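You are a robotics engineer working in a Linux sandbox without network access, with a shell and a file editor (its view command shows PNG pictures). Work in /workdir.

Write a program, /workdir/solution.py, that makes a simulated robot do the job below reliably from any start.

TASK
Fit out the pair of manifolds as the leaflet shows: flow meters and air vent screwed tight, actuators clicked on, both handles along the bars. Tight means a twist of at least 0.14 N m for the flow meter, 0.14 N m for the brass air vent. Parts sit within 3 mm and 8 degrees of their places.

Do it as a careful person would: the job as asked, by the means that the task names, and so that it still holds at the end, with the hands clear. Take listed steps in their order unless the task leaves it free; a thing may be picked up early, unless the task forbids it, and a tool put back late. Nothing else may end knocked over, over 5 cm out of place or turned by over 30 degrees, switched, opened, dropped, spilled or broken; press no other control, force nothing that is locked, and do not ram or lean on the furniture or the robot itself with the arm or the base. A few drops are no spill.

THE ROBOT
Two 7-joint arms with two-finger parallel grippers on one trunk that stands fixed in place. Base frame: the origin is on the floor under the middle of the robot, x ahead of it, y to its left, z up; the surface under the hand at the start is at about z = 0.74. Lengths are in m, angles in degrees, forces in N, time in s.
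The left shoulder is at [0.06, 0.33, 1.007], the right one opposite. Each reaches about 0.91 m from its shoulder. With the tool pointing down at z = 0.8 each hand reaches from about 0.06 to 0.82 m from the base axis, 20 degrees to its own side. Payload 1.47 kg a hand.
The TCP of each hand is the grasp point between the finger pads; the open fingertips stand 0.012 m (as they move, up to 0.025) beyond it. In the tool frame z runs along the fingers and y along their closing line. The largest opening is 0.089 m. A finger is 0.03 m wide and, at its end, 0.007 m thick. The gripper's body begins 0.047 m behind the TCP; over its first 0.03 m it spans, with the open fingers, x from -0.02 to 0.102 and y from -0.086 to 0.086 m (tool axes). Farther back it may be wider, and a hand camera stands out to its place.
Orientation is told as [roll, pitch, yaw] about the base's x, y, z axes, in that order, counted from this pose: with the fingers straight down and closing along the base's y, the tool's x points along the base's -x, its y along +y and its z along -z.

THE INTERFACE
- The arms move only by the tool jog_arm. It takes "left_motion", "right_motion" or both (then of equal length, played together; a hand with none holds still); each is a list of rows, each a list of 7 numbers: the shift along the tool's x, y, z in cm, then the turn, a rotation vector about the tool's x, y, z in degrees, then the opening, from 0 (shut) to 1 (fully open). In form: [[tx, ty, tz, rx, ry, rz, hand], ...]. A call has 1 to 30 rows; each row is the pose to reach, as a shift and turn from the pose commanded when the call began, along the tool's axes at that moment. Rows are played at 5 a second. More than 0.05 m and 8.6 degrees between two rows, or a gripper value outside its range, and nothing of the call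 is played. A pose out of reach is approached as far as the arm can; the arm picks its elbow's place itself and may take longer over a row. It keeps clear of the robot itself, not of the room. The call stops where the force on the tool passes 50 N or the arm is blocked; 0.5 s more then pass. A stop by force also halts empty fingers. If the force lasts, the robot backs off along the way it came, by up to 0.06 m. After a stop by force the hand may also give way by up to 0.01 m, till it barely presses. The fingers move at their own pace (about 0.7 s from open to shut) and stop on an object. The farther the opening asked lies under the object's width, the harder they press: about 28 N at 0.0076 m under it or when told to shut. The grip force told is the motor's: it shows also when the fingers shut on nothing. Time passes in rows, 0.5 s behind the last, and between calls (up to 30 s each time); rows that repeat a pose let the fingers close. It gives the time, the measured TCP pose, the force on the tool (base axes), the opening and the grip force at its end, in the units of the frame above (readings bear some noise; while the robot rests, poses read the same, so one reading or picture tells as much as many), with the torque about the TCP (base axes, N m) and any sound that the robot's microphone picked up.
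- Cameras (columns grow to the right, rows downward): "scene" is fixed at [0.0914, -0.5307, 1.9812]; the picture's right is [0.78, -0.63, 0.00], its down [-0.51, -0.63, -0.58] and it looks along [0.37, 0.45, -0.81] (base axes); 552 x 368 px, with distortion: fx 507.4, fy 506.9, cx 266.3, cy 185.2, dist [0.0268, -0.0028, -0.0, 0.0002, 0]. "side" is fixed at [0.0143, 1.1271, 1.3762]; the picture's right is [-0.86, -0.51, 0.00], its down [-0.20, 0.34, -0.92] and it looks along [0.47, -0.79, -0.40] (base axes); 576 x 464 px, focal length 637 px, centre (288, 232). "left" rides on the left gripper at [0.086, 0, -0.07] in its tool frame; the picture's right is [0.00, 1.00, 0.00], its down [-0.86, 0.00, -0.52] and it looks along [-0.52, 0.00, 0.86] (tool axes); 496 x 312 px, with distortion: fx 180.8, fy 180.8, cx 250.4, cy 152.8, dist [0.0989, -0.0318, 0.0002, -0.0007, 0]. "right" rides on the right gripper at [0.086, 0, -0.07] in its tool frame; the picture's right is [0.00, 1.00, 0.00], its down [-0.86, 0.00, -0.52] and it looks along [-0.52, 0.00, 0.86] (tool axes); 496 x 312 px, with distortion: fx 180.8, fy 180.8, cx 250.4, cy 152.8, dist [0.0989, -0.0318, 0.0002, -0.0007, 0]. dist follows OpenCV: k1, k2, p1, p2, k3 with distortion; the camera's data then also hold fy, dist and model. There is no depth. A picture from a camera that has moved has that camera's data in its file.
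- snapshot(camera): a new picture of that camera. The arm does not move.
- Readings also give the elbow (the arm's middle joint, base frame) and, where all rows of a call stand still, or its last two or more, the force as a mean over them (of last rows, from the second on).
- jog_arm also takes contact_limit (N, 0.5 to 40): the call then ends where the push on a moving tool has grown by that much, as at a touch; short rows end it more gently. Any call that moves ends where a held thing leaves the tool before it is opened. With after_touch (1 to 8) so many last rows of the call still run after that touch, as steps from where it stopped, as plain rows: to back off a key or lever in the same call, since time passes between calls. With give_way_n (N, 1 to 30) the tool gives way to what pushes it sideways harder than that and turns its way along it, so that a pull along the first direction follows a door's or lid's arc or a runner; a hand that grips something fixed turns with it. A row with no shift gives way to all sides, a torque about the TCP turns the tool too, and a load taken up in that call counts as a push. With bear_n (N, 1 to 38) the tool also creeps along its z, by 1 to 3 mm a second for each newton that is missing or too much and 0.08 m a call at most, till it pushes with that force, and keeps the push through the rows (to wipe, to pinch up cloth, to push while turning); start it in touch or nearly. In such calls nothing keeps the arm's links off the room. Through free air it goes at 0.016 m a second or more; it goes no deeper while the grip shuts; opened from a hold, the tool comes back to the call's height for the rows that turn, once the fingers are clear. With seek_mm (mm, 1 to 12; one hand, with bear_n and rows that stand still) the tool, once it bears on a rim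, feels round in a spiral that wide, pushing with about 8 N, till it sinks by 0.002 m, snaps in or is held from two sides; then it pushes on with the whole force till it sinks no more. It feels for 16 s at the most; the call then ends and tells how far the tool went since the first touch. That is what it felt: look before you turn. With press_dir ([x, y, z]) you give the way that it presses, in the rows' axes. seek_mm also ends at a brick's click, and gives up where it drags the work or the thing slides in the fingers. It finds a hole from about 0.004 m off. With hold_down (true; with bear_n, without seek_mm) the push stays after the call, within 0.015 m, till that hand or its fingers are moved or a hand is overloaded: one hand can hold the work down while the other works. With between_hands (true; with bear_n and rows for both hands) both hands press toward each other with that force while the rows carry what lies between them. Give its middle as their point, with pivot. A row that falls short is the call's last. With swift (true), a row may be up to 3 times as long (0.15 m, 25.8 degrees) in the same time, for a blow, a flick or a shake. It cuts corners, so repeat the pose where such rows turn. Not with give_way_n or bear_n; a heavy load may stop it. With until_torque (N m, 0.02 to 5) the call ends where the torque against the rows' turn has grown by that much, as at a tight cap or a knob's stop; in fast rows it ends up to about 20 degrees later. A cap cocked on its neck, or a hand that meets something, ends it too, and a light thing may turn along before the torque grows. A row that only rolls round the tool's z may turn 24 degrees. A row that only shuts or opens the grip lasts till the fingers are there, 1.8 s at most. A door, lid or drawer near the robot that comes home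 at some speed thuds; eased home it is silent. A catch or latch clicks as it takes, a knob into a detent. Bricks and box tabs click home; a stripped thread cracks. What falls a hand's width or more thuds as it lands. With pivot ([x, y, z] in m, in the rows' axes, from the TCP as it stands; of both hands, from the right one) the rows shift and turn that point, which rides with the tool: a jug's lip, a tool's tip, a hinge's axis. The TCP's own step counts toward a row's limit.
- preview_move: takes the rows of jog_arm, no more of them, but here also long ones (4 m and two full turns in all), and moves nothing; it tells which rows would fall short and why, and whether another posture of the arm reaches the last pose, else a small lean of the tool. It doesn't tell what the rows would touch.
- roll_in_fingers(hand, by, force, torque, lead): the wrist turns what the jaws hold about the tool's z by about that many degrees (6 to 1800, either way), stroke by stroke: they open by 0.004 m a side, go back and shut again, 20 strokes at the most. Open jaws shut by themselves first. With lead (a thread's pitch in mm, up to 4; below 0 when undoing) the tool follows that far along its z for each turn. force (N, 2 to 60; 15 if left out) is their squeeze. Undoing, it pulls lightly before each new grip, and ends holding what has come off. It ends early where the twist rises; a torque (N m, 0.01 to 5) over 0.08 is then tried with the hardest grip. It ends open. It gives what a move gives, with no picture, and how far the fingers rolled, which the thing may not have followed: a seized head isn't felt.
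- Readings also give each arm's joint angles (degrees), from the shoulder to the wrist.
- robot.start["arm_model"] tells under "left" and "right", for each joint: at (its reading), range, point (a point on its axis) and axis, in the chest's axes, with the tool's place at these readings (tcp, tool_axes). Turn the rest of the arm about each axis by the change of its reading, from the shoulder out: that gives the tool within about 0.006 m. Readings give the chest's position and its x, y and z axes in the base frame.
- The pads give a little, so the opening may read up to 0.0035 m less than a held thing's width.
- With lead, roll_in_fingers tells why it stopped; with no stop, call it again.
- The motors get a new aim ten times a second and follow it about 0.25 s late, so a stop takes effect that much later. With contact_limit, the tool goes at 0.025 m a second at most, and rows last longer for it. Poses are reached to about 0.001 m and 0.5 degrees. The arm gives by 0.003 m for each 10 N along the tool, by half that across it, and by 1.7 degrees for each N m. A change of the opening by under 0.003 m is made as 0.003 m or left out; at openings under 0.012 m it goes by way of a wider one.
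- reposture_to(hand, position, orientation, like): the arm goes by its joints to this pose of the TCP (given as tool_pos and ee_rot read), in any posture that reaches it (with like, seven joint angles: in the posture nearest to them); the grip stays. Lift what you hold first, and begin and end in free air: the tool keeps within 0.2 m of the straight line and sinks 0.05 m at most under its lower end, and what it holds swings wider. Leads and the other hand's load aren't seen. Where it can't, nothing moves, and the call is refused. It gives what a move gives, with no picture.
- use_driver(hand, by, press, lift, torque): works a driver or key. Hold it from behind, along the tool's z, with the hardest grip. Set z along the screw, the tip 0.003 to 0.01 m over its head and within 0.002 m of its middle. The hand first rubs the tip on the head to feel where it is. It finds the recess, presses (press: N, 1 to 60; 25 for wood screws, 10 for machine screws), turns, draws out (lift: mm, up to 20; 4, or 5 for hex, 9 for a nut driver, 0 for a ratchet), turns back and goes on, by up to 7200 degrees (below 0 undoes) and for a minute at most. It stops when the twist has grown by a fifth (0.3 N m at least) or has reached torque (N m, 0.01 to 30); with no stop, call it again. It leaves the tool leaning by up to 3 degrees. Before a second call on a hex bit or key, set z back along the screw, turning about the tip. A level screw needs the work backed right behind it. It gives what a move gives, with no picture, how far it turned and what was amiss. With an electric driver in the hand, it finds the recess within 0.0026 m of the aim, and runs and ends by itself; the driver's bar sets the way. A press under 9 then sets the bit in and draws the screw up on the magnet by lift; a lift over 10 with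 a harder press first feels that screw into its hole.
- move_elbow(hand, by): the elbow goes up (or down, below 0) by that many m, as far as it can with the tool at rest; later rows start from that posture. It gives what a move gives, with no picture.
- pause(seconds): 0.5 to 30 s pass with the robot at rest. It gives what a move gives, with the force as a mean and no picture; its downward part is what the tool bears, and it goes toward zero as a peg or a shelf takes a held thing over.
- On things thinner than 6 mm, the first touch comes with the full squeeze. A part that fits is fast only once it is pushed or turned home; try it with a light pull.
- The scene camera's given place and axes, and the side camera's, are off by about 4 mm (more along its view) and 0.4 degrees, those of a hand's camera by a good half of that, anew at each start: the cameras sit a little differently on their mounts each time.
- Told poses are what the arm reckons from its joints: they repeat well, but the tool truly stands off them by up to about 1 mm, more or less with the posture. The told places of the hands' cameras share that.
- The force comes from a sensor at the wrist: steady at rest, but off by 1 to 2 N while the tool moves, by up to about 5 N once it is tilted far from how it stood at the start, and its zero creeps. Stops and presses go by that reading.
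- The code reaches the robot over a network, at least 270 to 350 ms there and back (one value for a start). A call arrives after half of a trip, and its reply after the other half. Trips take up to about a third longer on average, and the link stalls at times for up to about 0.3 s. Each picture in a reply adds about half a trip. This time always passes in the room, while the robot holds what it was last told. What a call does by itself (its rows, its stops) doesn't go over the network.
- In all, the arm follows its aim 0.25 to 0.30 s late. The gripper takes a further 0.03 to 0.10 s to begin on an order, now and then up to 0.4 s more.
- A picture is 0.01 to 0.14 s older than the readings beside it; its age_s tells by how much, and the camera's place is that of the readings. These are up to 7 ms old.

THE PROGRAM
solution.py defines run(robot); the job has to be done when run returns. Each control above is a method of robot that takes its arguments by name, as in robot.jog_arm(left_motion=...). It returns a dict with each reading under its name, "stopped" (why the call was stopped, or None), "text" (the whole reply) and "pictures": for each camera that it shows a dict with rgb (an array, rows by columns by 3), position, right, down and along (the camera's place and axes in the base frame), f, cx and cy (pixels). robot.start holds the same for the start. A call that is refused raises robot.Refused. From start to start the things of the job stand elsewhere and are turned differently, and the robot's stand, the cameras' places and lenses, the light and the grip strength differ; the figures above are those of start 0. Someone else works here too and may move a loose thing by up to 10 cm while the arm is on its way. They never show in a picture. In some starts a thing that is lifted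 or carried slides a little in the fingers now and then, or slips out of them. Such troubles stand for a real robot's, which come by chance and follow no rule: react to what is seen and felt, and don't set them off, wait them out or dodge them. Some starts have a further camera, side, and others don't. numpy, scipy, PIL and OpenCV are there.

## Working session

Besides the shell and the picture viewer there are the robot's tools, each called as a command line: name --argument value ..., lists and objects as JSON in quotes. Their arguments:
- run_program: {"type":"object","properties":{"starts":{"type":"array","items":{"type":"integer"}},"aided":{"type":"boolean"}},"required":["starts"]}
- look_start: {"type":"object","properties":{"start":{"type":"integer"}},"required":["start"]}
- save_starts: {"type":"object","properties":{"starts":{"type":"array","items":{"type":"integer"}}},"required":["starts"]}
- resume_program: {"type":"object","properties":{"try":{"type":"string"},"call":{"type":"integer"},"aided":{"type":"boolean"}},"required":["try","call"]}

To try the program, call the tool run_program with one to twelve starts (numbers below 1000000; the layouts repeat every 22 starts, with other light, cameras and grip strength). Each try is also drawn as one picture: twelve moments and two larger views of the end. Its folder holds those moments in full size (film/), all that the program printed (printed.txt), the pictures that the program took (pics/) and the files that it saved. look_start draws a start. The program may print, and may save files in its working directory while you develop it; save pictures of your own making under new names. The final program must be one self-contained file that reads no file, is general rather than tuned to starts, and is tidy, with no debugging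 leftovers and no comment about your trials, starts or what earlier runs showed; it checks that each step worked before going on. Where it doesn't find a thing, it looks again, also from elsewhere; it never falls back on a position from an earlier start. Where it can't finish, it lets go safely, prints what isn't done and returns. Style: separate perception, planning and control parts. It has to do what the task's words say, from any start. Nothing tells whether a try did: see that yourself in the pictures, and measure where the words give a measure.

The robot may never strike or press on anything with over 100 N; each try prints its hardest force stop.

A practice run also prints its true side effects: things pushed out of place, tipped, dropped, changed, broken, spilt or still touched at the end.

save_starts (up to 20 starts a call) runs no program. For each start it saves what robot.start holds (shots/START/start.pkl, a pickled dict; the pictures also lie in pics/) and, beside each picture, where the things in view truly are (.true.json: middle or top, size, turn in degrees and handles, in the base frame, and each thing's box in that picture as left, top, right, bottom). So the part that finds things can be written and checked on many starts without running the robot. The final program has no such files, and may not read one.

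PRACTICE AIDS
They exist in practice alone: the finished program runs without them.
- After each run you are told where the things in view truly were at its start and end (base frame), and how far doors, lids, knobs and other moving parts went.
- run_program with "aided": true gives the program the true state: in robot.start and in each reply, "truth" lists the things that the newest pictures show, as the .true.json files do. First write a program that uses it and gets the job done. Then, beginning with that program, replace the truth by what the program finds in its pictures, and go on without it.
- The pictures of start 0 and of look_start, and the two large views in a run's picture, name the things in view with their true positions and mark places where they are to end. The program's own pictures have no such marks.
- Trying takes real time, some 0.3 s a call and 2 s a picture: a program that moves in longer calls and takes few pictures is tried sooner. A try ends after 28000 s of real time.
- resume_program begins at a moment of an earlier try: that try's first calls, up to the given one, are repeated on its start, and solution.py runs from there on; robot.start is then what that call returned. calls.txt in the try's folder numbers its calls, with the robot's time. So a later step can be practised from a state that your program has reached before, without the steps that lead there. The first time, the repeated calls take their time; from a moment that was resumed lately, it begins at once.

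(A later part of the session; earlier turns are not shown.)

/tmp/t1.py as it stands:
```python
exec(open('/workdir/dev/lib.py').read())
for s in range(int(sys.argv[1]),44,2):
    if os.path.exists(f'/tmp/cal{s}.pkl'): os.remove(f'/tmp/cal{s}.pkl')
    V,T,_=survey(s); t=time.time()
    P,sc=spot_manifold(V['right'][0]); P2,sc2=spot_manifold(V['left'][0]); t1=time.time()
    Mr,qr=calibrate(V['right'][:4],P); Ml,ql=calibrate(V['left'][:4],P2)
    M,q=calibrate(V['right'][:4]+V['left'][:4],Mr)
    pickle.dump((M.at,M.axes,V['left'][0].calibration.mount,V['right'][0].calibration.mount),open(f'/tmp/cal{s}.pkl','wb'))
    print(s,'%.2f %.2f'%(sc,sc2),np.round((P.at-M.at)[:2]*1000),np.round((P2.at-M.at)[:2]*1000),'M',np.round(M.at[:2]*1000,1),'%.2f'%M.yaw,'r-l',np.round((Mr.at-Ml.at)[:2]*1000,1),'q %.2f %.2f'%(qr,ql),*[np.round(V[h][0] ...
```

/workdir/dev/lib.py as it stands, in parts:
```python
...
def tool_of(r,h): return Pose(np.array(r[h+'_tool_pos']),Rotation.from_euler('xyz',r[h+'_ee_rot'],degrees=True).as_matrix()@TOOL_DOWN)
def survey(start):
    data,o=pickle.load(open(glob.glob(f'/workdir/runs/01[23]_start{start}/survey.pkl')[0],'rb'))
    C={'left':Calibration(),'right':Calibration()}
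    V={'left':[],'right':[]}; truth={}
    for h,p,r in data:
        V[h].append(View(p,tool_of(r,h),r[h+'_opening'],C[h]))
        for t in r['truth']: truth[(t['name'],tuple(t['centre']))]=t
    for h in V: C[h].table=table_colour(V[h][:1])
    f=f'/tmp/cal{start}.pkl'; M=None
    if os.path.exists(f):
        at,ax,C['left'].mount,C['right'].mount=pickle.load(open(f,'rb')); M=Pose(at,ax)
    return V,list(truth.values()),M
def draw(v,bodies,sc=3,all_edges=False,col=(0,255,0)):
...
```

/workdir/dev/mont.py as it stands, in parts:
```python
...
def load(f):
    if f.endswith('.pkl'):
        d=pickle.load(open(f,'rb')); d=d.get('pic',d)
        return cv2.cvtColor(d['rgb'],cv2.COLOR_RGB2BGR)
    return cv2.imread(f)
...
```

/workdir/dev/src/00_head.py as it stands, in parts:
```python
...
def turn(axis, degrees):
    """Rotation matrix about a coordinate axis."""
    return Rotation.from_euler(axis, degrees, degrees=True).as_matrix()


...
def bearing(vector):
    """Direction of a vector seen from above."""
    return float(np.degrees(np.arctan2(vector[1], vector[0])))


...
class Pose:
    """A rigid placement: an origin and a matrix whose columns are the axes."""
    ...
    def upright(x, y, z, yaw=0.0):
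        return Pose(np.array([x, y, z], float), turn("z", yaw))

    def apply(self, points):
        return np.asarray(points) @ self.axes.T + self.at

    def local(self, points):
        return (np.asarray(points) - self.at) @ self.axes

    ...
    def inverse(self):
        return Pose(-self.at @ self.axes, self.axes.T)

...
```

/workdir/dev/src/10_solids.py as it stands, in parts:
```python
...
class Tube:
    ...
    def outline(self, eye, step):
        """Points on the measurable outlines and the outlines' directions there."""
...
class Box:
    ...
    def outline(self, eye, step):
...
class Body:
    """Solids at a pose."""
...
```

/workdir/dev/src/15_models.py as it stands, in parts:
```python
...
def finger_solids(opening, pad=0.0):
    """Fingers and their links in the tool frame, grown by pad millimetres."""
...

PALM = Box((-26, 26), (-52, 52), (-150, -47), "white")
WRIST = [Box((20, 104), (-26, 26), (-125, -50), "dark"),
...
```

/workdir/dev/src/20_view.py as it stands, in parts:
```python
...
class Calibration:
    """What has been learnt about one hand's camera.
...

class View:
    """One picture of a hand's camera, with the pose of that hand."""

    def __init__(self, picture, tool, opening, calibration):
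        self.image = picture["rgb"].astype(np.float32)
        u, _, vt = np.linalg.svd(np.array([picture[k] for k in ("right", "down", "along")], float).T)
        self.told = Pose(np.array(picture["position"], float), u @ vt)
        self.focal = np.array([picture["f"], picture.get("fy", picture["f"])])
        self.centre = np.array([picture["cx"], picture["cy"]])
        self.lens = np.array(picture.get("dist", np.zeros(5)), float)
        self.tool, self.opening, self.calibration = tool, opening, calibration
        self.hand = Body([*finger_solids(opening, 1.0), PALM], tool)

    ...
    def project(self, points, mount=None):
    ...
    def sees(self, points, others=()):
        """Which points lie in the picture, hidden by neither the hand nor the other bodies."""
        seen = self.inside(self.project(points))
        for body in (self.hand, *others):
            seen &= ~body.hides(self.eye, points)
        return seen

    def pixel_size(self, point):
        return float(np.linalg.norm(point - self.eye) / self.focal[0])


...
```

```bash
cd /workdir; python3 - <<'E'
import re
s=open('dev/src/20_view.py').read()
s=s.replace('''class View:
    """One picture of a hand's camera, with the pose of that hand."""

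    def __init__(self, picture, tool, opening, calibration):''','''class View:
    """One picture of a hand's camera, with the pose of that hand."""

    def __init__(self, picture, opening, calibration):''')
s=s.replace('''        self.tool, self.opening, self.calibration = tool, opening, calibration
        self.hand = Body([*finger_solids(opening, 1.0), PALM], tool)''','''        self.tool, self.calibration = self.told @ CAMERA.inverse(), calibration
        self.hand = Body([*finger_solids(opening, 1.0), PALM], self.tool)''')
open('dev/src/20_view.py','w').write(s)
s=open('dev/src/15_models.py').read()
s=s.replace('PALM = Box(','CAMERA = Pose(np.array([85.5, 0.0, -70.4]) * MM, turn("y", -31.13) @ turn("z", 90))\nPALM = Box(')
open('dev/src/15_models.py','w').write(s)
s=open('dev/lib.py').read()
s=s.replace("View(p,tool_of(r,h),r[h+'_opening'],C[h])","View(p,0.0887,C[h])")
open('dev/lib.py','w').write(s)
exec(open('dev/lib.py').read())
print(CAMERA.axes.T)
E
export OMP_NUM_THREADS=1; (python3 /tmp/t1.py 22 > /tmp/o22 2>&1 & python3 /tmp/t1.py 23 > /tmp/o23 2>&1; wait); cat /tmp/o22 /tmp/o23
```

```text
[[ 1.90069407e-16  1.00000000e+00  1.14792975e-16]
 [-8.55996511e-01  2.22044605e-16 -5.16981598e-01]
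 [-5.16981598e-01  0.00000000e+00  8.55996511e-01]]
22 0.62 0.78 [-4.  2.] [2. 2.] M [655.3  25.5] -0.22 r-l [-2.  1.] q 0.87 0.86 [-0.1  1.   4.5 -0.1  0.   0.1] [-0.6  0.8 -0.1 -0.3 -0.3  0.7] 0.2 2.0
24 0.62 0.80 [-3.  4.] [-0.  4.] M [654.4  25.6] -0.03 r-l [-0.7  1.1] q 0.77 0.83 [ 1.7 -0.   0.5 -0.   0.1 -0.1] [ 0.7  0.4  1.2 -0.2  0.   0.4] 0.2 2.0
26 0.62 0.78 [-2. -1.] [-2.  2.] M [655.7  25. ] 0.04 r-l [0.6 0.1] q 0.87 0.80 [ 0.2 -1.9 -0.4 -0.3 -0.  -0.2] [-0.7  1.2  1.4 -0.3 -0.3 -0.1] 0.2 2.0
28 0.61 0.79 [2. 2.] [2. 2.] M [655.2  25.1] -0.03 r-l [ 0.1 -0.2] q 0.88 0.85 [ 1.4 -0.4 -0.5 -0.3  0.1  0. ] [-0.7 -1.7  9.2 -0.2 -0.1 -0.2] 0.2 2.1
30 0.62 0.76 [2. 3.] [-1. -0.] M [655.3  24.4] 0.54 r-l [1.7 1.5] q 0.85 0.86 [-0.5 -0.5  1.  -0.1  0.1 -0.6] [ 0.2 -0.2  4.6 -0.2  0.1 -0.3] 0.2 2.0
32 0.62 0.81 [-1.  0.] [2. 3.] M [654.8  23.9] 0.16 r-l [ 1.4 -0.5] q 0.86 0.87 [ 0.7  0.5  2.  -0.2  0.1 -0.1] [ 0.3 -0.5  3.5 -0.  -0.1 -0.5] 0.2 2.0
34 0.67 0.78 [3. 4.] [-0.  1.] M [606.5 -25.1] -0.10 r-l [0.6 1.9] q 0.87 0.78 [ 0.3 -1.6  2.3 -0.1 -0.  -0.1] [ 1.1 -0.5  7.7 -0.1  0.   0. ] 0.2 2.1
36 0.57 0.72 [-4.  4.] [2. 1.] M [654.8 125.1] 0.11 r-l [1.  0.7] q 0.88 0.87 [ 0.2  2.1  3.8 -0.   0.1 -0.1] [ 0.4 -0.8  3.7 -0.   0.1 -0.2] 0.2 1.9
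38 0.59 0.79 [-4.  2.] [ 2. -1.] M [654.7  25.2] 0.16 r-l [ 0.7 -0.2] q 0.84 0.86 [-0.9  2.2 -0.  -0.2 -0.1 -0.3] [ 0.9  0.5  0.1 -0.2  0.1 -0.1] 0.2 2.0
40 0.73 0.78 [-2.  1.] [4. 1.] M [604.8 -24.6] -0.18 r-l [-1.7  0.8] q 0.88 0.88 [ 1.6  1.7  1.9 -0.  -0.3  0.6] [ 0.9 -3.  -3.2 -0.1 -0.1  0.3] 0.2 2.1
42 0.57 0.76 [-4. -1.] [2. 8.] M [655.3  24.6] 0.23 r-l [ 0.8 -0.3] q 0.82 0.86 [ 3.7 -1.1  1.5 -0.2  0.3 -0.2] [-0.5 -1.6 -1.2 -0.2 -0.1 -0.2] 0.2 2.0
23 0.61 0.73 [-2.  1.] [1. 4.] M [655.5  25.9] -0.00 r-l [-0.  -0.1] q 0.85 0.84 [-0.   1.2 -1.1  0.1  0.1 -0.1] [ 1.1 -0.2  1.6  0.  -0.1  0. ] 0.2 1.9
25 0.64 0.75 [-1.  2.] [5. 2.] M [654.9  25.3] -0.01 r-l [0.  0.1] q 0.87 0.88 [ 0.5  3.6 -1.1 -0.2  0.  -0.1] [-0.8 -0.9  1.4 -0.1  0.1 -0. ] 0.2 2.0
27 0.55 0.69 [4. 3.] [1. 0.] M [605.2  74.6] 0.25 r-l [1.1 1.2] q 0.87 0.81 [ 0.1 -0.6  5.3 -0.2 -0.2 -0.2] [ 0.2 -0.6 -0.   0.2  0.3 -0.2] 0.2 2.1
29 0.61 0.80 [-0. -1.] [3. 2.] M [654.5  24.6] 0.33 r-l [ 1.6 -0.6] q 0.89 0.86 [ 2.   0.   4.4 -0.2  0.1 -0.4] [-2.  -0.7 -2.2  0.2  0.1 -0.2] 0.2 2.0
31 0.61 0.79 [ 2. -1.] [2. 2.] M [655.3  25.4] -0.05 r-l [-0.6 -1. ] q 0.82 0.86 [ 2.2  0.1  3.7 -0.2 -0.1  0.4] [-1.3  0.5 -2.2 -0.1 -0.2 -0.2] 0.2 2.0
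33 0.60 0.75 [-1.  1.] [-1.  1.] M [655.1  25.8] 0.01 r-l [0.  0.4] q 0.86 0.81 [-2.   0.5 -1.6  0.   0.1  0. ] [ 0.6 -1.9 -0.2 -0.1  0.   0. ] 0.2 2.0
35 0.46 0.63 [ 4. -5.] [4. 1.] M [605.4 175.5] -0.28 r-l [-0.9 -0.6] q 0.85 0.89 [ 0.6  0.7  2.3 -0.  -0.   0. ] [-0.2  0.1 -1.4 -0.1 -0.1  0.2] 0.2 1.9
37 0.62 0.79 [-4. -1.] [2. 2.] M [655.5  25.4] -0.02 r-l [-0.6  0.1] q 0.87 0.87 [-0.  -0.3  3.8  0.   0.   0.3] [-3.5 -2.3  7.7 -0.  -0.1  0.2] 0.2 2.0
39 0.58 0.78 [-1.  5.] [2. 2.] M [654.9  25.1] 0.36 r-l [1.4 0.6] q 0.83 0.86 [ 1.  -0.1  5.4 -0.3 -0.1 -0.3] [ 0.4  0.6  3.1 -0.1  0.3 -0.3] 0.2 2.0
41 0.62 0.78 [-1.  2.] [2. 5.] M [655.4  24.6] 0.27 r-l [ 1.6 -0.4] q 0.89 0.87 [ 3.2 -1.4  3.4 -0.1  0.4 -0.1] [-1.3 -0.1  6.4 -0.1  0.1 -0.4] 0.2 2.1
43 0.62 0.77 [-2.  5.] [-2.  5.] M [655.6  25.2] -0.07 r-l [-0.4  0.6] q 0.87 0.82 [ 1.5 -2.3  3.1 -0.   0.   0. ] [ 2.9 -0.3  0.9 -0.1 -0.   0.1] 0.2 2.1
```

```bash
cd /workdir; cat > /tmp/t2.py <<'E'
exec(open('/workdir/dev/lib.py').read())
KN={'red lock ring':RING,'flow meter':FLOW_METER,'valve actuator':ACTUATOR,'red thermometer':RED_THERMOMETER,'blue thermometer':BLUE_THERMOMETER,'red butterfly handle':RED_HANDLE,'blue butterfly handle':BLUE_HANDLE}
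s=int(sys.argv[1]); V,T,M=survey(s)
B=[Body(KN[t['name']].solids,Pose.upright(*t['centre'][:2],t['foot_top_z'][0],t['yaw'])) for t in T if t['name'] in KN]
b=np.array([t['centre'] for t in T if t['name']=='blue thermometer'][0]); r=np.array([t['centre'] for t in T if t['name']=='red thermometer'][0])
RP=Pose.upright(*((b+r)/2)[:2],TABLE_Z,bearing(r-b)+90)
B+=[Body(RACK,RP),Body(VENT.solids,RP@Pose.upright(0.07,0,0.0105)),Body(MANIFOLD,M),Body(LEAFLET_STAND,M)]
ims=[]
for a in sys.argv[2:]:
    v=V['left' if a[0]=='l' else 'right'][int(a[1:])]
    ims.append(draw(v,B+[v.hand],sc=3,all_edges=True))
cv2.imwrite('v/a.png',np.vstack(ims))
E
python3 /tmp/t2.py 25 r0 r4
```

```text
(no output)
```

View /workdir/v/a.png

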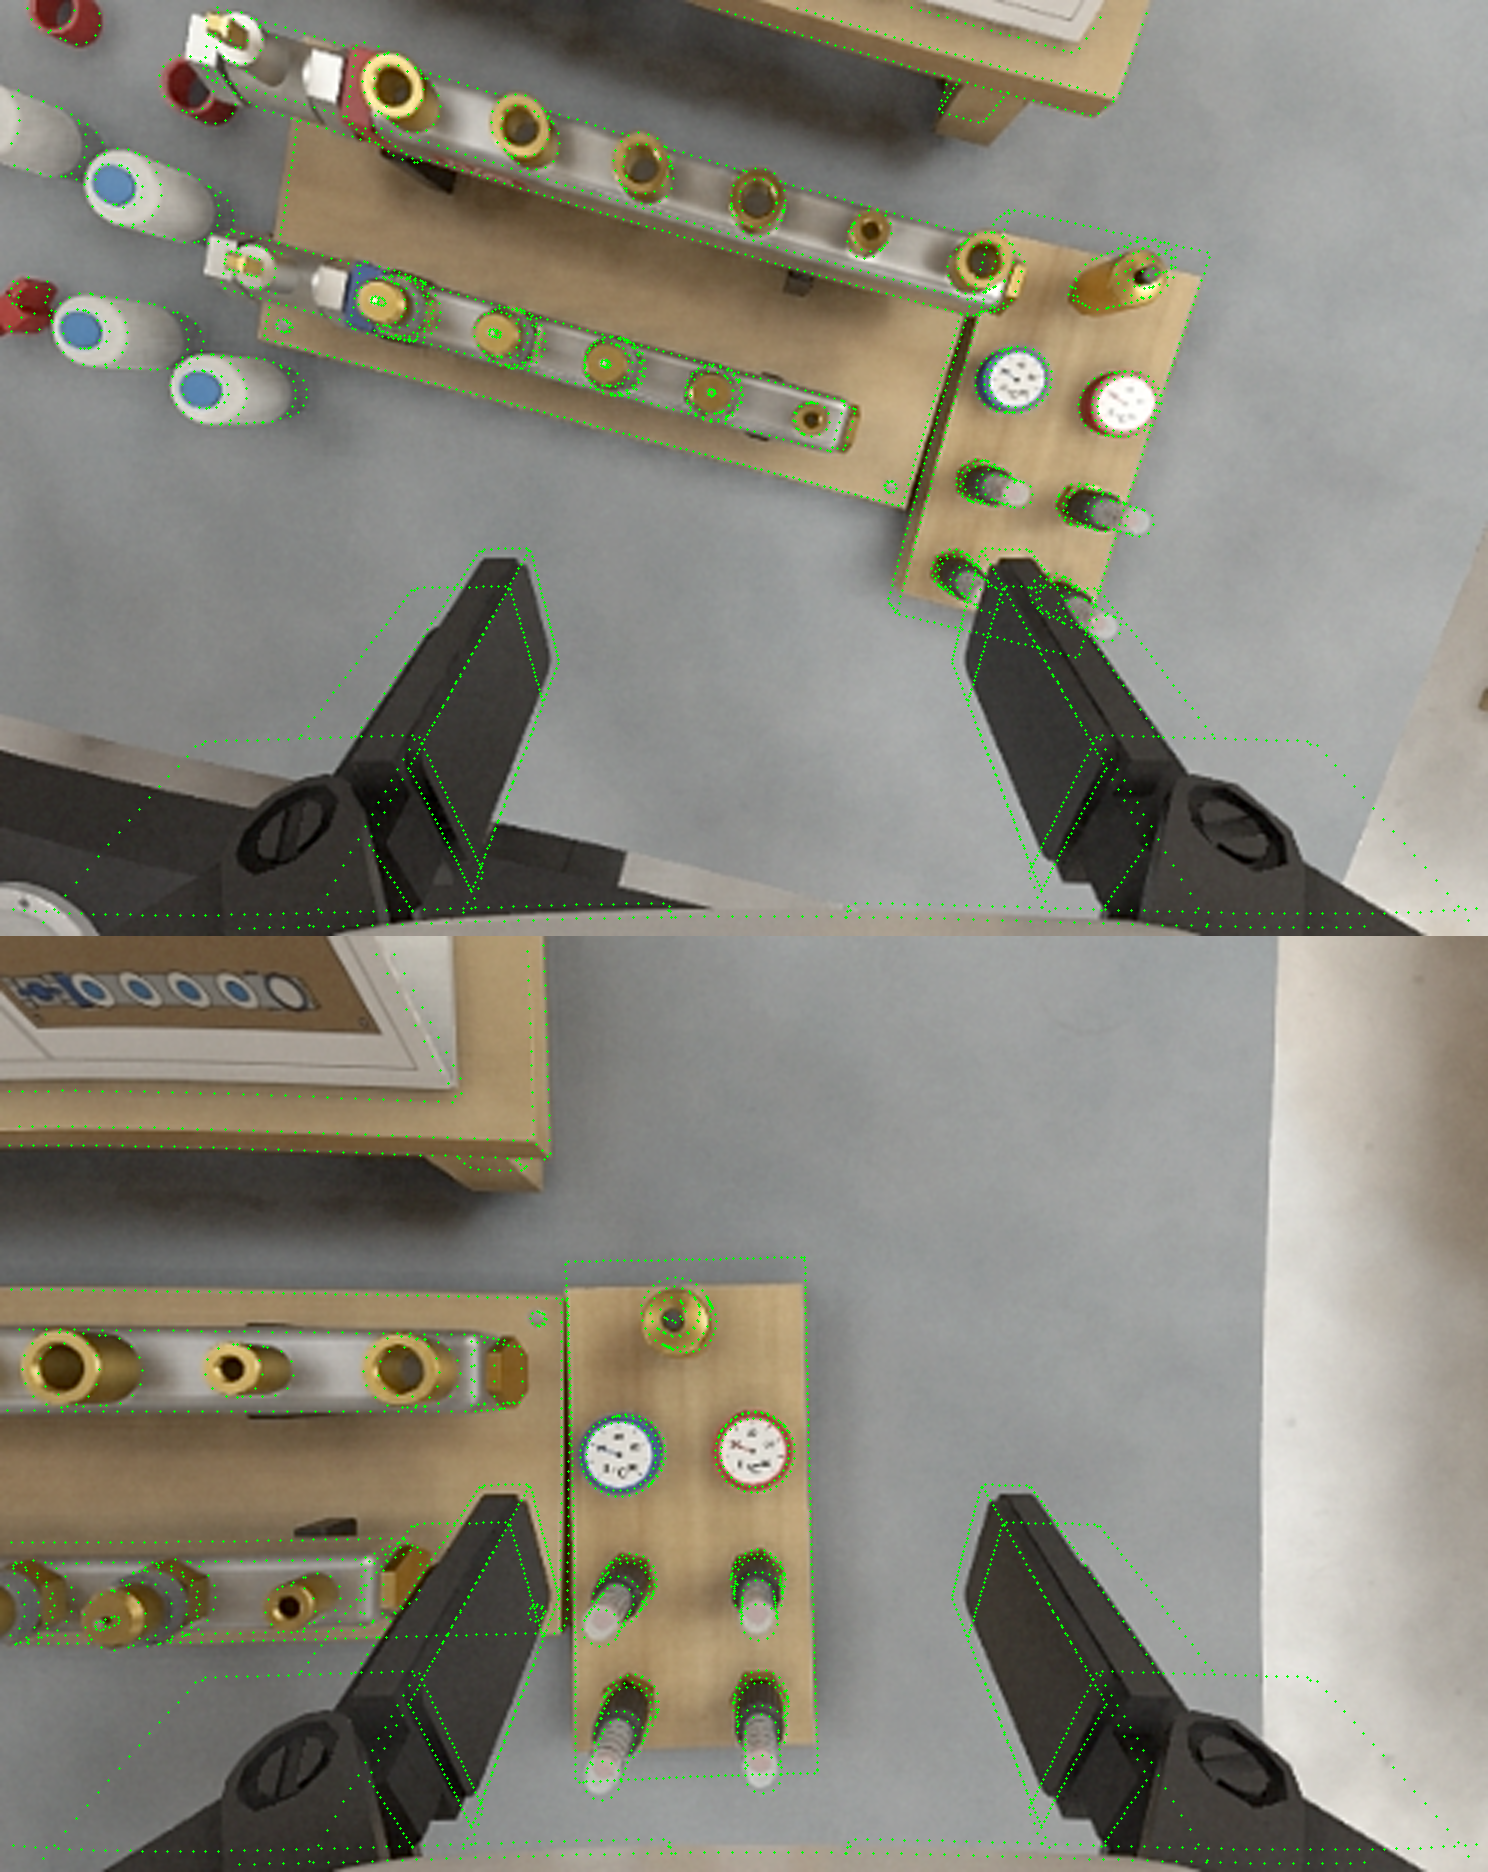

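```bash
cd /workdir; python3 /tmp/t2.py 40 l4 l6
```

```text
(no output)
```

View /workdir/v/a.png

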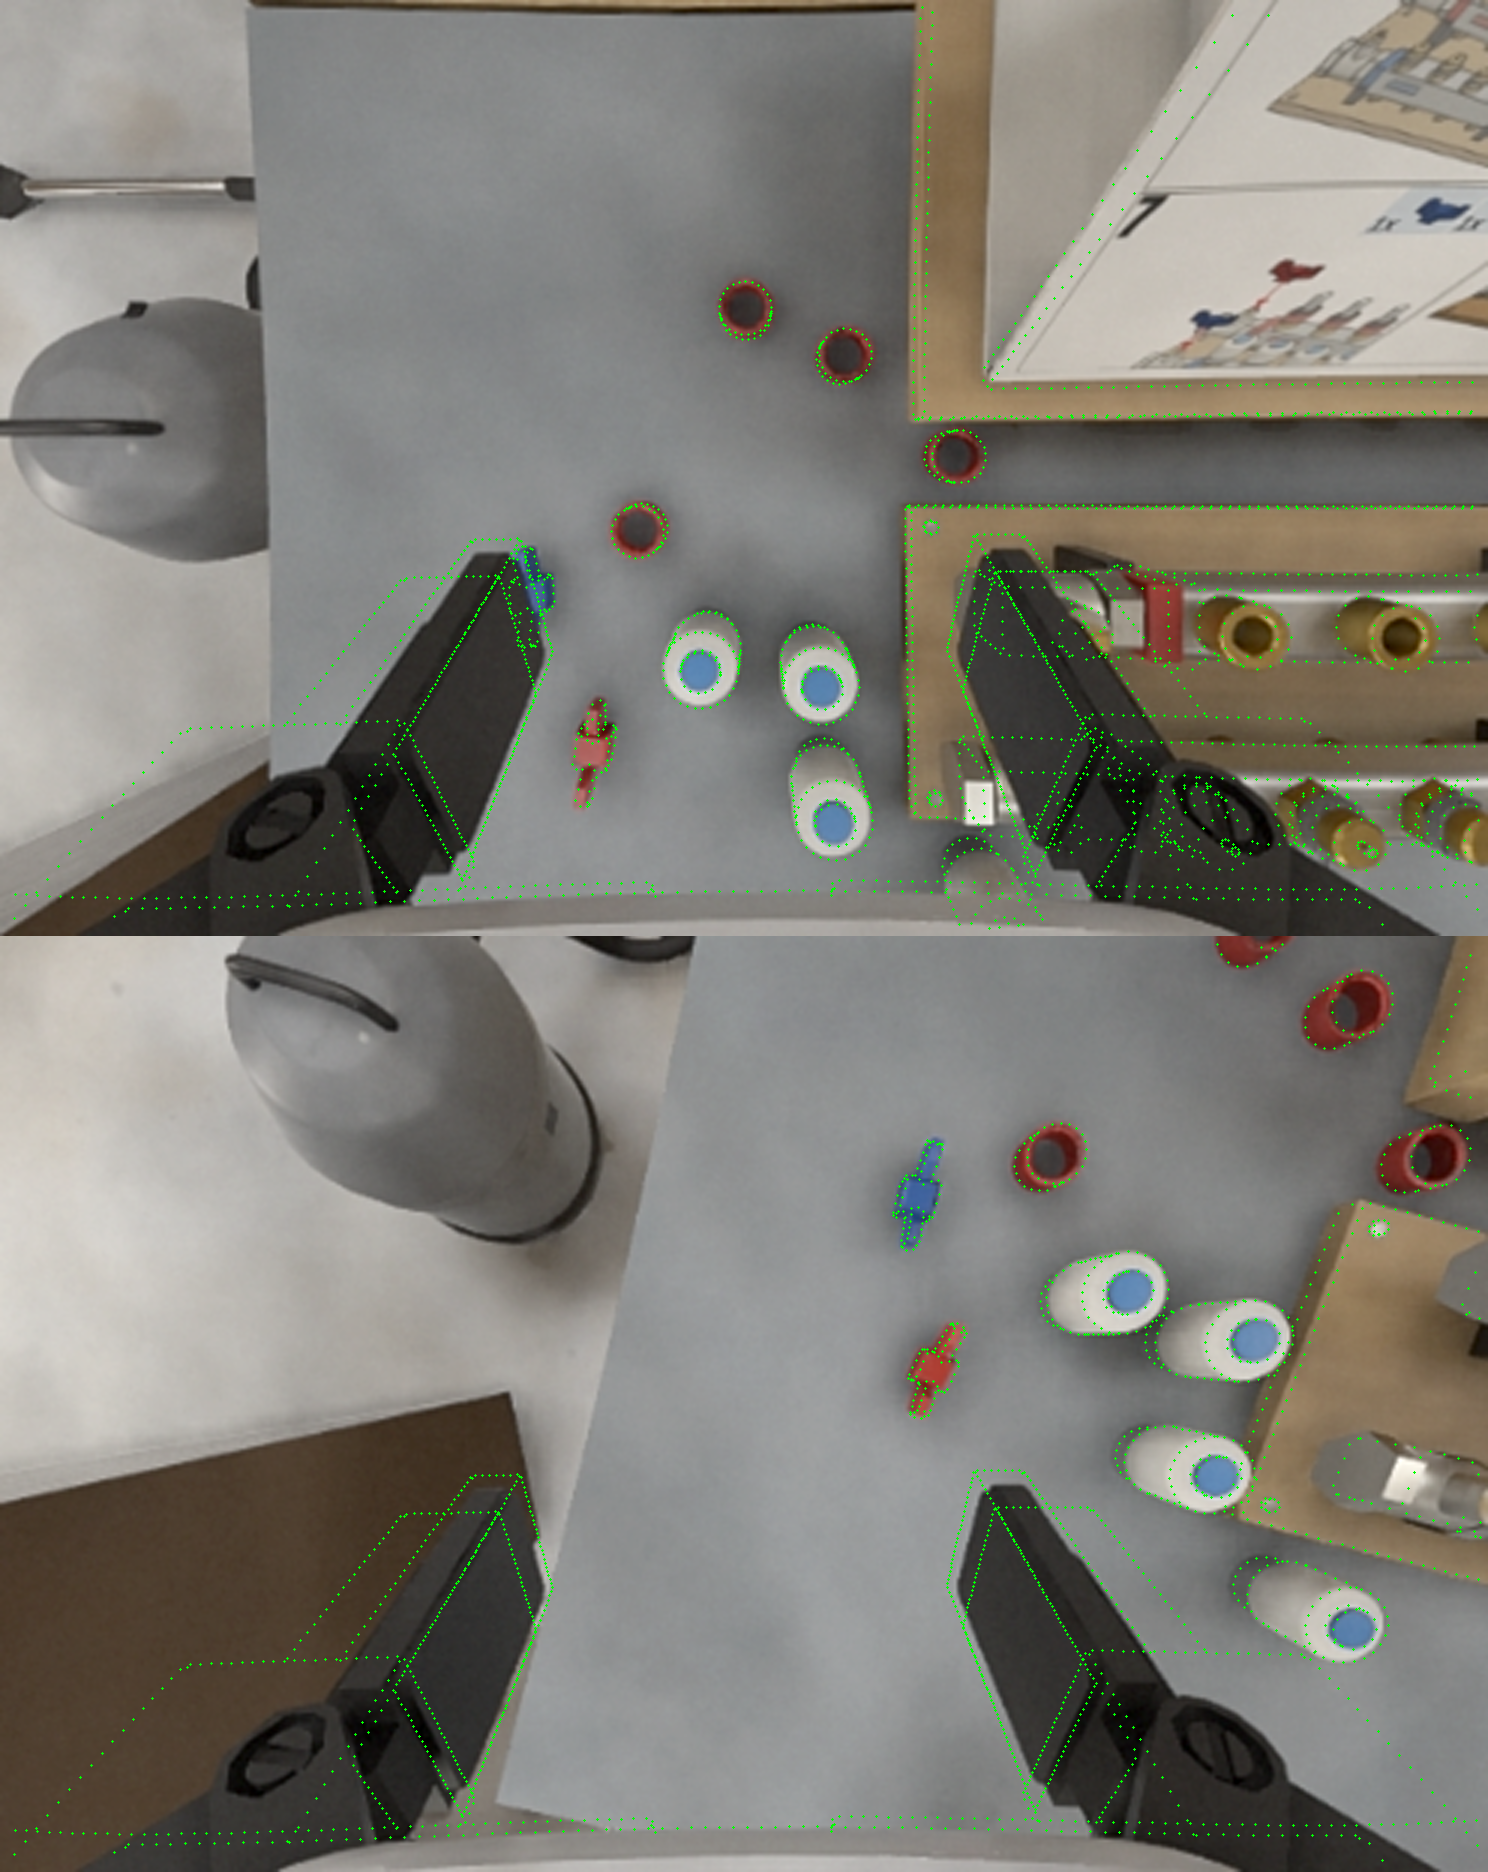

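```bash
cd /workdir; ls shots | tr '\n' ' '; cat > /tmp/t3.py <<'E'
exec(open('/workdir/dev/lib.py').read())
ims=[]
for s in sorted(int(x) for x in os.listdir('shots')):
    d=pickle.load(open(f'shots/{s}/start.pkl','rb'))
    if 'side' not in d['pictures']: continue
    v=View(d['pictures']['side'],0.08,Calibration())
    for h in ('left','right'):
        T=tool_of(d,h); c=v.project(T.apply([0,0,-0.08]))
        dirn=T.local(v.eye); 
        print(s,h,np.round(c),np.round(dirn,2),d[h+'_ee_rot'])
E
python3 /tmp/t3.py; ls runs/*/ | head -80 | tr '\n' ' '
```

```text
0 1 10 11 12 13 14 15 16 17 18 19 2 20 21 3 4 5 6 7 8 9 0 left [370.  93.] [ 0.38  0.89 -0.27] [0.0, 0.0, 0.1]
0 right [430.  88.] [ 0.42  1.29 -0.33] [0.1, -0.1, 0.1]
1 left [330. 105.] [ 0.66  0.71 -0.13] [0.0, 0.0, 0.0]
1 right [576.  79.] [ 0.64  1.55 -0.1 ] [-0.1, 0.0, 0.0]
2 left [529. 147.] [-0.48  0.48 -0.21] [0.0, 0.0, 0.0]
2 right [282.  77.] [-0.42  1.2  -0.17] [0.0, -0.1, 0.1]
3 left [354. 156.] [ 0.54  1.29 -0.5 ] [0.0, 0.0, 0.1]
3 right [385. 140.] [ 0.58  1.58 -0.54] [0.0, 0.0, 0.0]
4 left [402.  -6.] [0.12 0.67 0.04] [0.1, -0.1, 0.1]
4 right [449.  25.] [0.11 1.02 0.04] [-0.1, 0.1, -0.1]
5 left [367. -26.] [0.47 0.5  0.05] [0.0, 0.0, -0.1]
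5 right [505.  80.] [ 0.55  0.9  -0.05] [0.0, 0.0, 0.0]
6 left [352.  91.] [ 0.38  0.98 -0.1 ] [0.0, -0.1, 0.1]
6 right [390. 115.] [ 0.42  1.32 -0.16] [-0.1, 0.1, 0.1]
7 left [ 60. 171.] [ 0.45  0.14 -0.24] [0.0, 0.0, 0.0]
7 right [507. 115.] [ 0.57  0.9  -0.34] [0.0, -0.1, 0.0]
8 left [344. 123.] [ 0.45  1.41 -0.26] [0.0, 0.0, 0.0]
8 right [356. 136.] [ 0.53  1.75 -0.34] [-0.1, -0.1, -0.1]
9 left [375.  91.] [ 0.26  0.59 -0.1 ] [0.1, -0.1, -0.1]
9 right [462.  38.] [ 0.26  0.92 -0.03] [0.0, 0.0, 0.0]
10 left [376.  42.] [ 0.32  0.6  -0.01] [0.0, 0.1, 0.0]
10 right [420.  56.] [ 0.41  0.91 -0.  ] [0.0, 0.0, -0.1]
11 left [378. 112.] [ 0.46  0.85 -0.23] [0.0, -0.1, 0.1]
11 right [471. 101.] [ 0.46  1.21 -0.26] [0.0, 0.0, 0.0]
12 left [376.  81.] [ 0.3   0.98 -0.17] [0.0, 0.1, 0.1]
12 right [427.  77.] [ 0.3   1.3  -0.19] [-0.1, 0.0, 0.0]
13 left [276. 101.] [ 0.84  0.79 -0.08] [-0.1, 0.0, 0.1]
13 right [418. 102.] [ 0.79  1.17 -0.08] [0.0, 0.0, 0.0]
14 left [148.  36.] [ 0.41  0.25 -0.03] [-0.1, 0.0, 0.0]
14 right [520.  73.] [ 0.52  1.01 -0.02] [0.0, 0.0, 0.1]
15 left [320. 145.] [ 0.36  1.13 -0.2 ] [0.0, 0.0, 0.0]
15 right [373. 138.] [ 0.42  1.84 -0.25] [-0.1, 0.1, 0.0]
16 left [237. 117.] [ 0.45  0.48 -0.27] [0.0, 0.0, 0.1]
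16 right [462.  62.] [ 0.4   0.93 -0.27] [0.0, 0.1, 0.0]
17 left [127. -44.] [0.42 0.28 0.04] [0.0, 0.0, 0.0]
17 right [477. 109.] [ 0.54  1.08 -0.05] [0.2, -0.1, -0.2]
18 left [392.  57.] [ 0.16  0.65 -0.2 ] [0.0, 0.0, 0.0]
18 right [445.  18.] [ 0.15  0.96 -0.19] [0.0, 0.0, 0.0]
19 left [375.  87.] [ 0.43  0.56 -0.2 ] [0.0, -0.1, 0.1]
19 right [531.  35.] [ 0.4   0.87 -0.16] [-0.1, 0.0, 0.0]
20 left [396. 109.] [ 0.1   0.71 -0.22] [0.0, 0.0, 0.0]
20 right [435.  60.] [ 0.08  1.01 -0.19] [0.0, 0.0, 0.0]
21 left [434.  83.] [ 0.06  0.62 -0.21] [0.1, -0.1, 0.1]
21 right [467.  18.] [ 0.05  0.95 -0.17] [-0.2, -0.1, 0.0]
runs/003_start3/: pics  runs/004_start3/: a0.pkl a1.pkl calls.txt film film.png l0.pkl l1.pkl l2.pkl l3.pkl l4.pkl l5.pkl m0.pkl m1.pkl m2.pkl m3.pkl m4.pkl m5.pkl p0.pkl pics printed.txt r0.pkl r1.pkl s0.pkl s1.pkl solution.py  runs/005_start0/: calls.txt film film.png gA0.0.pkl gA0.36.pkl gA0.6.pkl gA1.pkl gB0.36.pkl gB0.pkl gB1.pkl hA0.0.pkl hA0.36.pkl hA0.6.pkl hA1.pkl l0.pkl l1.pkl l2.pkl l3.pkl l4.pkl l5.pkl l6.pkl l7.pkl l8.pkl m0.pkl m1.pkl m2.pkl m3.pkl m4.pkl m5.pkl m6.pkl pics printed.txt sc.pkl sd.pkl solution.py  runs/006_start0/: act_0.pkl act_1.pkl act_grip.pkl act_own.pkl act_pre.pkl calls.txt film film.png flow_0.pkl flow_1.pkl flow_grip.pkl flow_own.pkl 
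```

```bash
cd /workdir; cat > /tmp/t3.py <<'E'
exec(open('/workdir/dev/lib.py').read())
ims=[]
for s,h in ((21,'left'),(7,'left'),(14,'left'),(2,'left'),(9,'left'),(16,'left')):
    d=pickle.load(open(f'shots/{s}/start.pkl','rb'))
    v=View(d['pictures']['side'],0.08,Calibration())
    T=tool_of(d,h); c=v.project(T.apply([0,0,-0.09])); r=0.14/v.pixel_size(T.at)
    sc=4
    im=draw(v,[Body([*finger_solids(0.0887),PALM,*WRIST],T)],sc=sc,all_edges=True)
    im=cv2.getRectSubPix(im,(int(2*r*sc),int(2*r*sc)),tuple(map(float,c*sc)))
    ims.append(cv2.resize(im,(600,600),interpolation=cv2.INTER_AREA))
cv2.imwrite('v/a.png',np.vstack([np.hstack(ims[:3]),np.hstack(ims[3:])]))
E
python3 /tmp/t3.py
```

```text
(no output)
```

View /workdir/v/a.png

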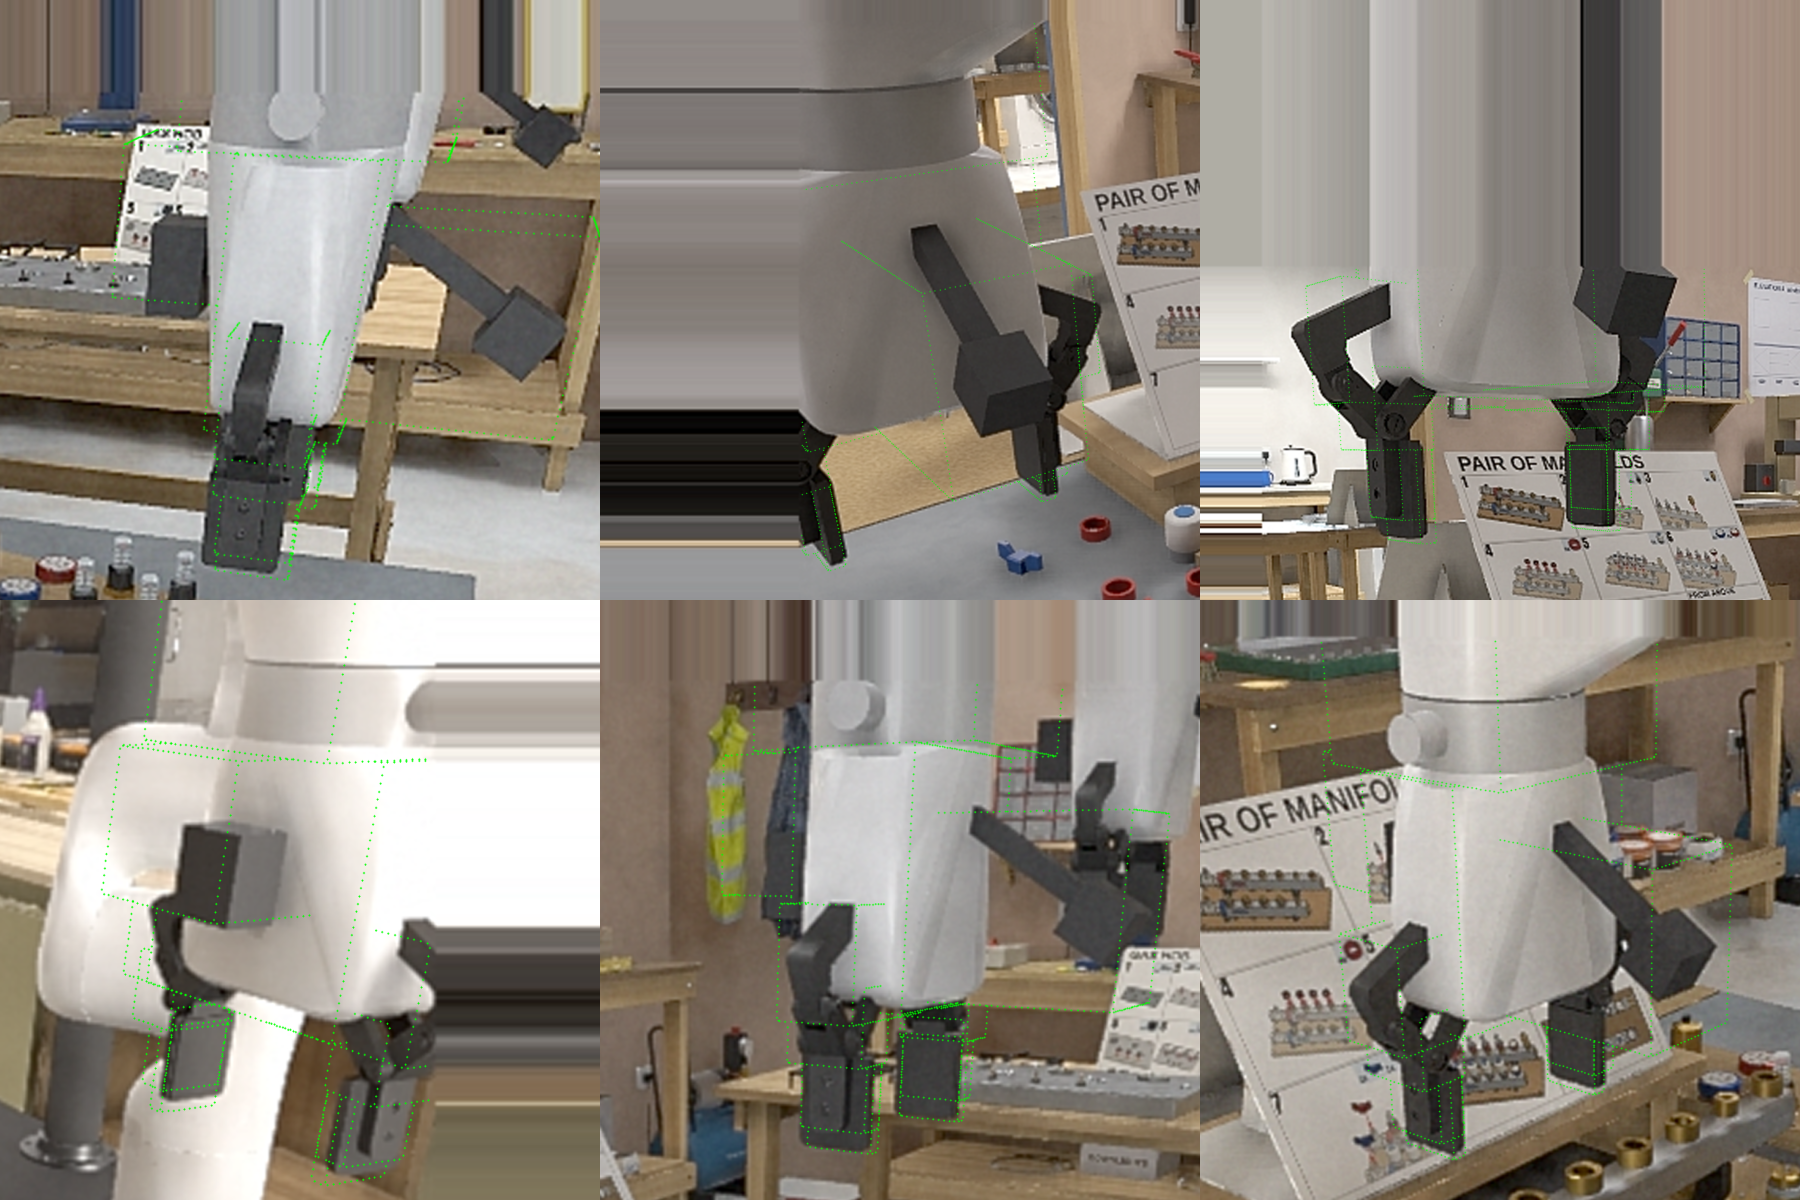

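```bash
cd /workdir; cat >> dev/lib.py <<'E'
KN=lambda:{'red lock ring':RING,'flow meter':FLOW_METER,'valve actuator':ACTUATOR,'red thermometer':RED_THERMOMETER,'blue thermometer':BLUE_THERMOMETER,'red butterfly handle':RED_HANDLE,'blue butterfly handle':BLUE_HANDLE}
def true_parts(T):
    K=KN()
    P=[(K[t['name']],Pose.upright(*t['centre'][:2],t['foot_top_z'][0],t['yaw'])) for t in T if t['name'] in K]
    b=np.array([t['centre'] for t in T if t['name']=='blue thermometer'][0]); r=np.array([t['centre'] for t in T if t['name']=='red thermometer'][0])
    fm=np.mean([t['centre'] for t in T if t['name']=='flow meter'],0)
    RP=Pose.upright(*((b+r)/2)[:2],TABLE_Z,bearing((b+r)/2-fm))
    P.append((VENT,RP@Pose.upright(0.07,0,0.0105)))
    return P,RP
def crop(v,point,half,bodies=(),size=300,all_edges=False):
    c=v.project(point); r=half/v.pixel_size(point); sc=size/(2*r)
    A=np.array([[sc,0,size/2-sc*c[0]],[0,sc,size/2-sc*c[1]]])
    im=cv2.warpAffine((255*(v.image/255)**0.75).astype(np.uint8)[...,::-1],A,(size,size),flags=cv2.INTER_CUBIC)
    import copy
    for b in bodies:
        if all_edges:
            S=[copy.copy(s) for s in b.solids]
            for s in S: s.edges=('tsbi' if s.bore else 'tsb') if isinstance(s,Tube) else 'a'
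            b=Body(S,b.pose)
        p,_=b.outline(v.eye,0.002); p=b.pose.apply(p)
        for q in v.project(p)*sc+A[:,2]: cv2.circle(im,(int(round(q[0])),int(round(q[1]))),1,(0,255,0),-1)
    return im
def sheet(ims,cols,name='v/a.png'):
    ims=list(ims)
    while len(ims)%cols: ims.append(np.zeros_like(ims[0]))
    cv2.imwrite(name,np.vstack([np.hstack(ims[i:i+cols]) for i in range(0,len(ims),cols)]))
E
cat > /tmp/t4.py <<'E'
exec(open('/workdir/dev/lib.py').read())
# closest views of each kind, at diverse elevations
C={}
for s in range(22,44):
    V,T,M=survey(s); P,RP=true_parts(T)
    B=[Body(k.solids,p) for k,p in P]+[Body(MANIFOLD,M),Body(LEAFLET_STAND,M)]
    for i,(k,p) in enumerate(P):
        for v in V['left']+V['right']:
            pts=p.apply(np.array([[x,y,z] for x in (-.025,.025) for y in (-.025,.025) for z in (.015,k.height)]))
            if not v.sees(pts,B[:i]+B[i+1:]).all(): continue
            d=v.eye-p.at; el=np.degrees(np.arcsin(d[2]/np.linalg.norm(d)))
            if el<62: C.setdefault(k.name.split()[-1],[]).append((np.linalg.norm(d)*(1+el/200),s,v,k,p))
ims=[]
for n in ('meter','vent','actuator','thermometer','handle'):
    L=sorted(C[n],key=lambda c:c[0])[:3]
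    for _,s,v,k,p in L:
        c=p.apply([0,0,k.height/2]); ims+=[crop(v,c,0.05),crop(v,c,0.05,[Body(k.solids,p)],all_edges=True)]
sheet(ims,6)
E
python3 /tmp/t4.py
```

```text
(no output)
```

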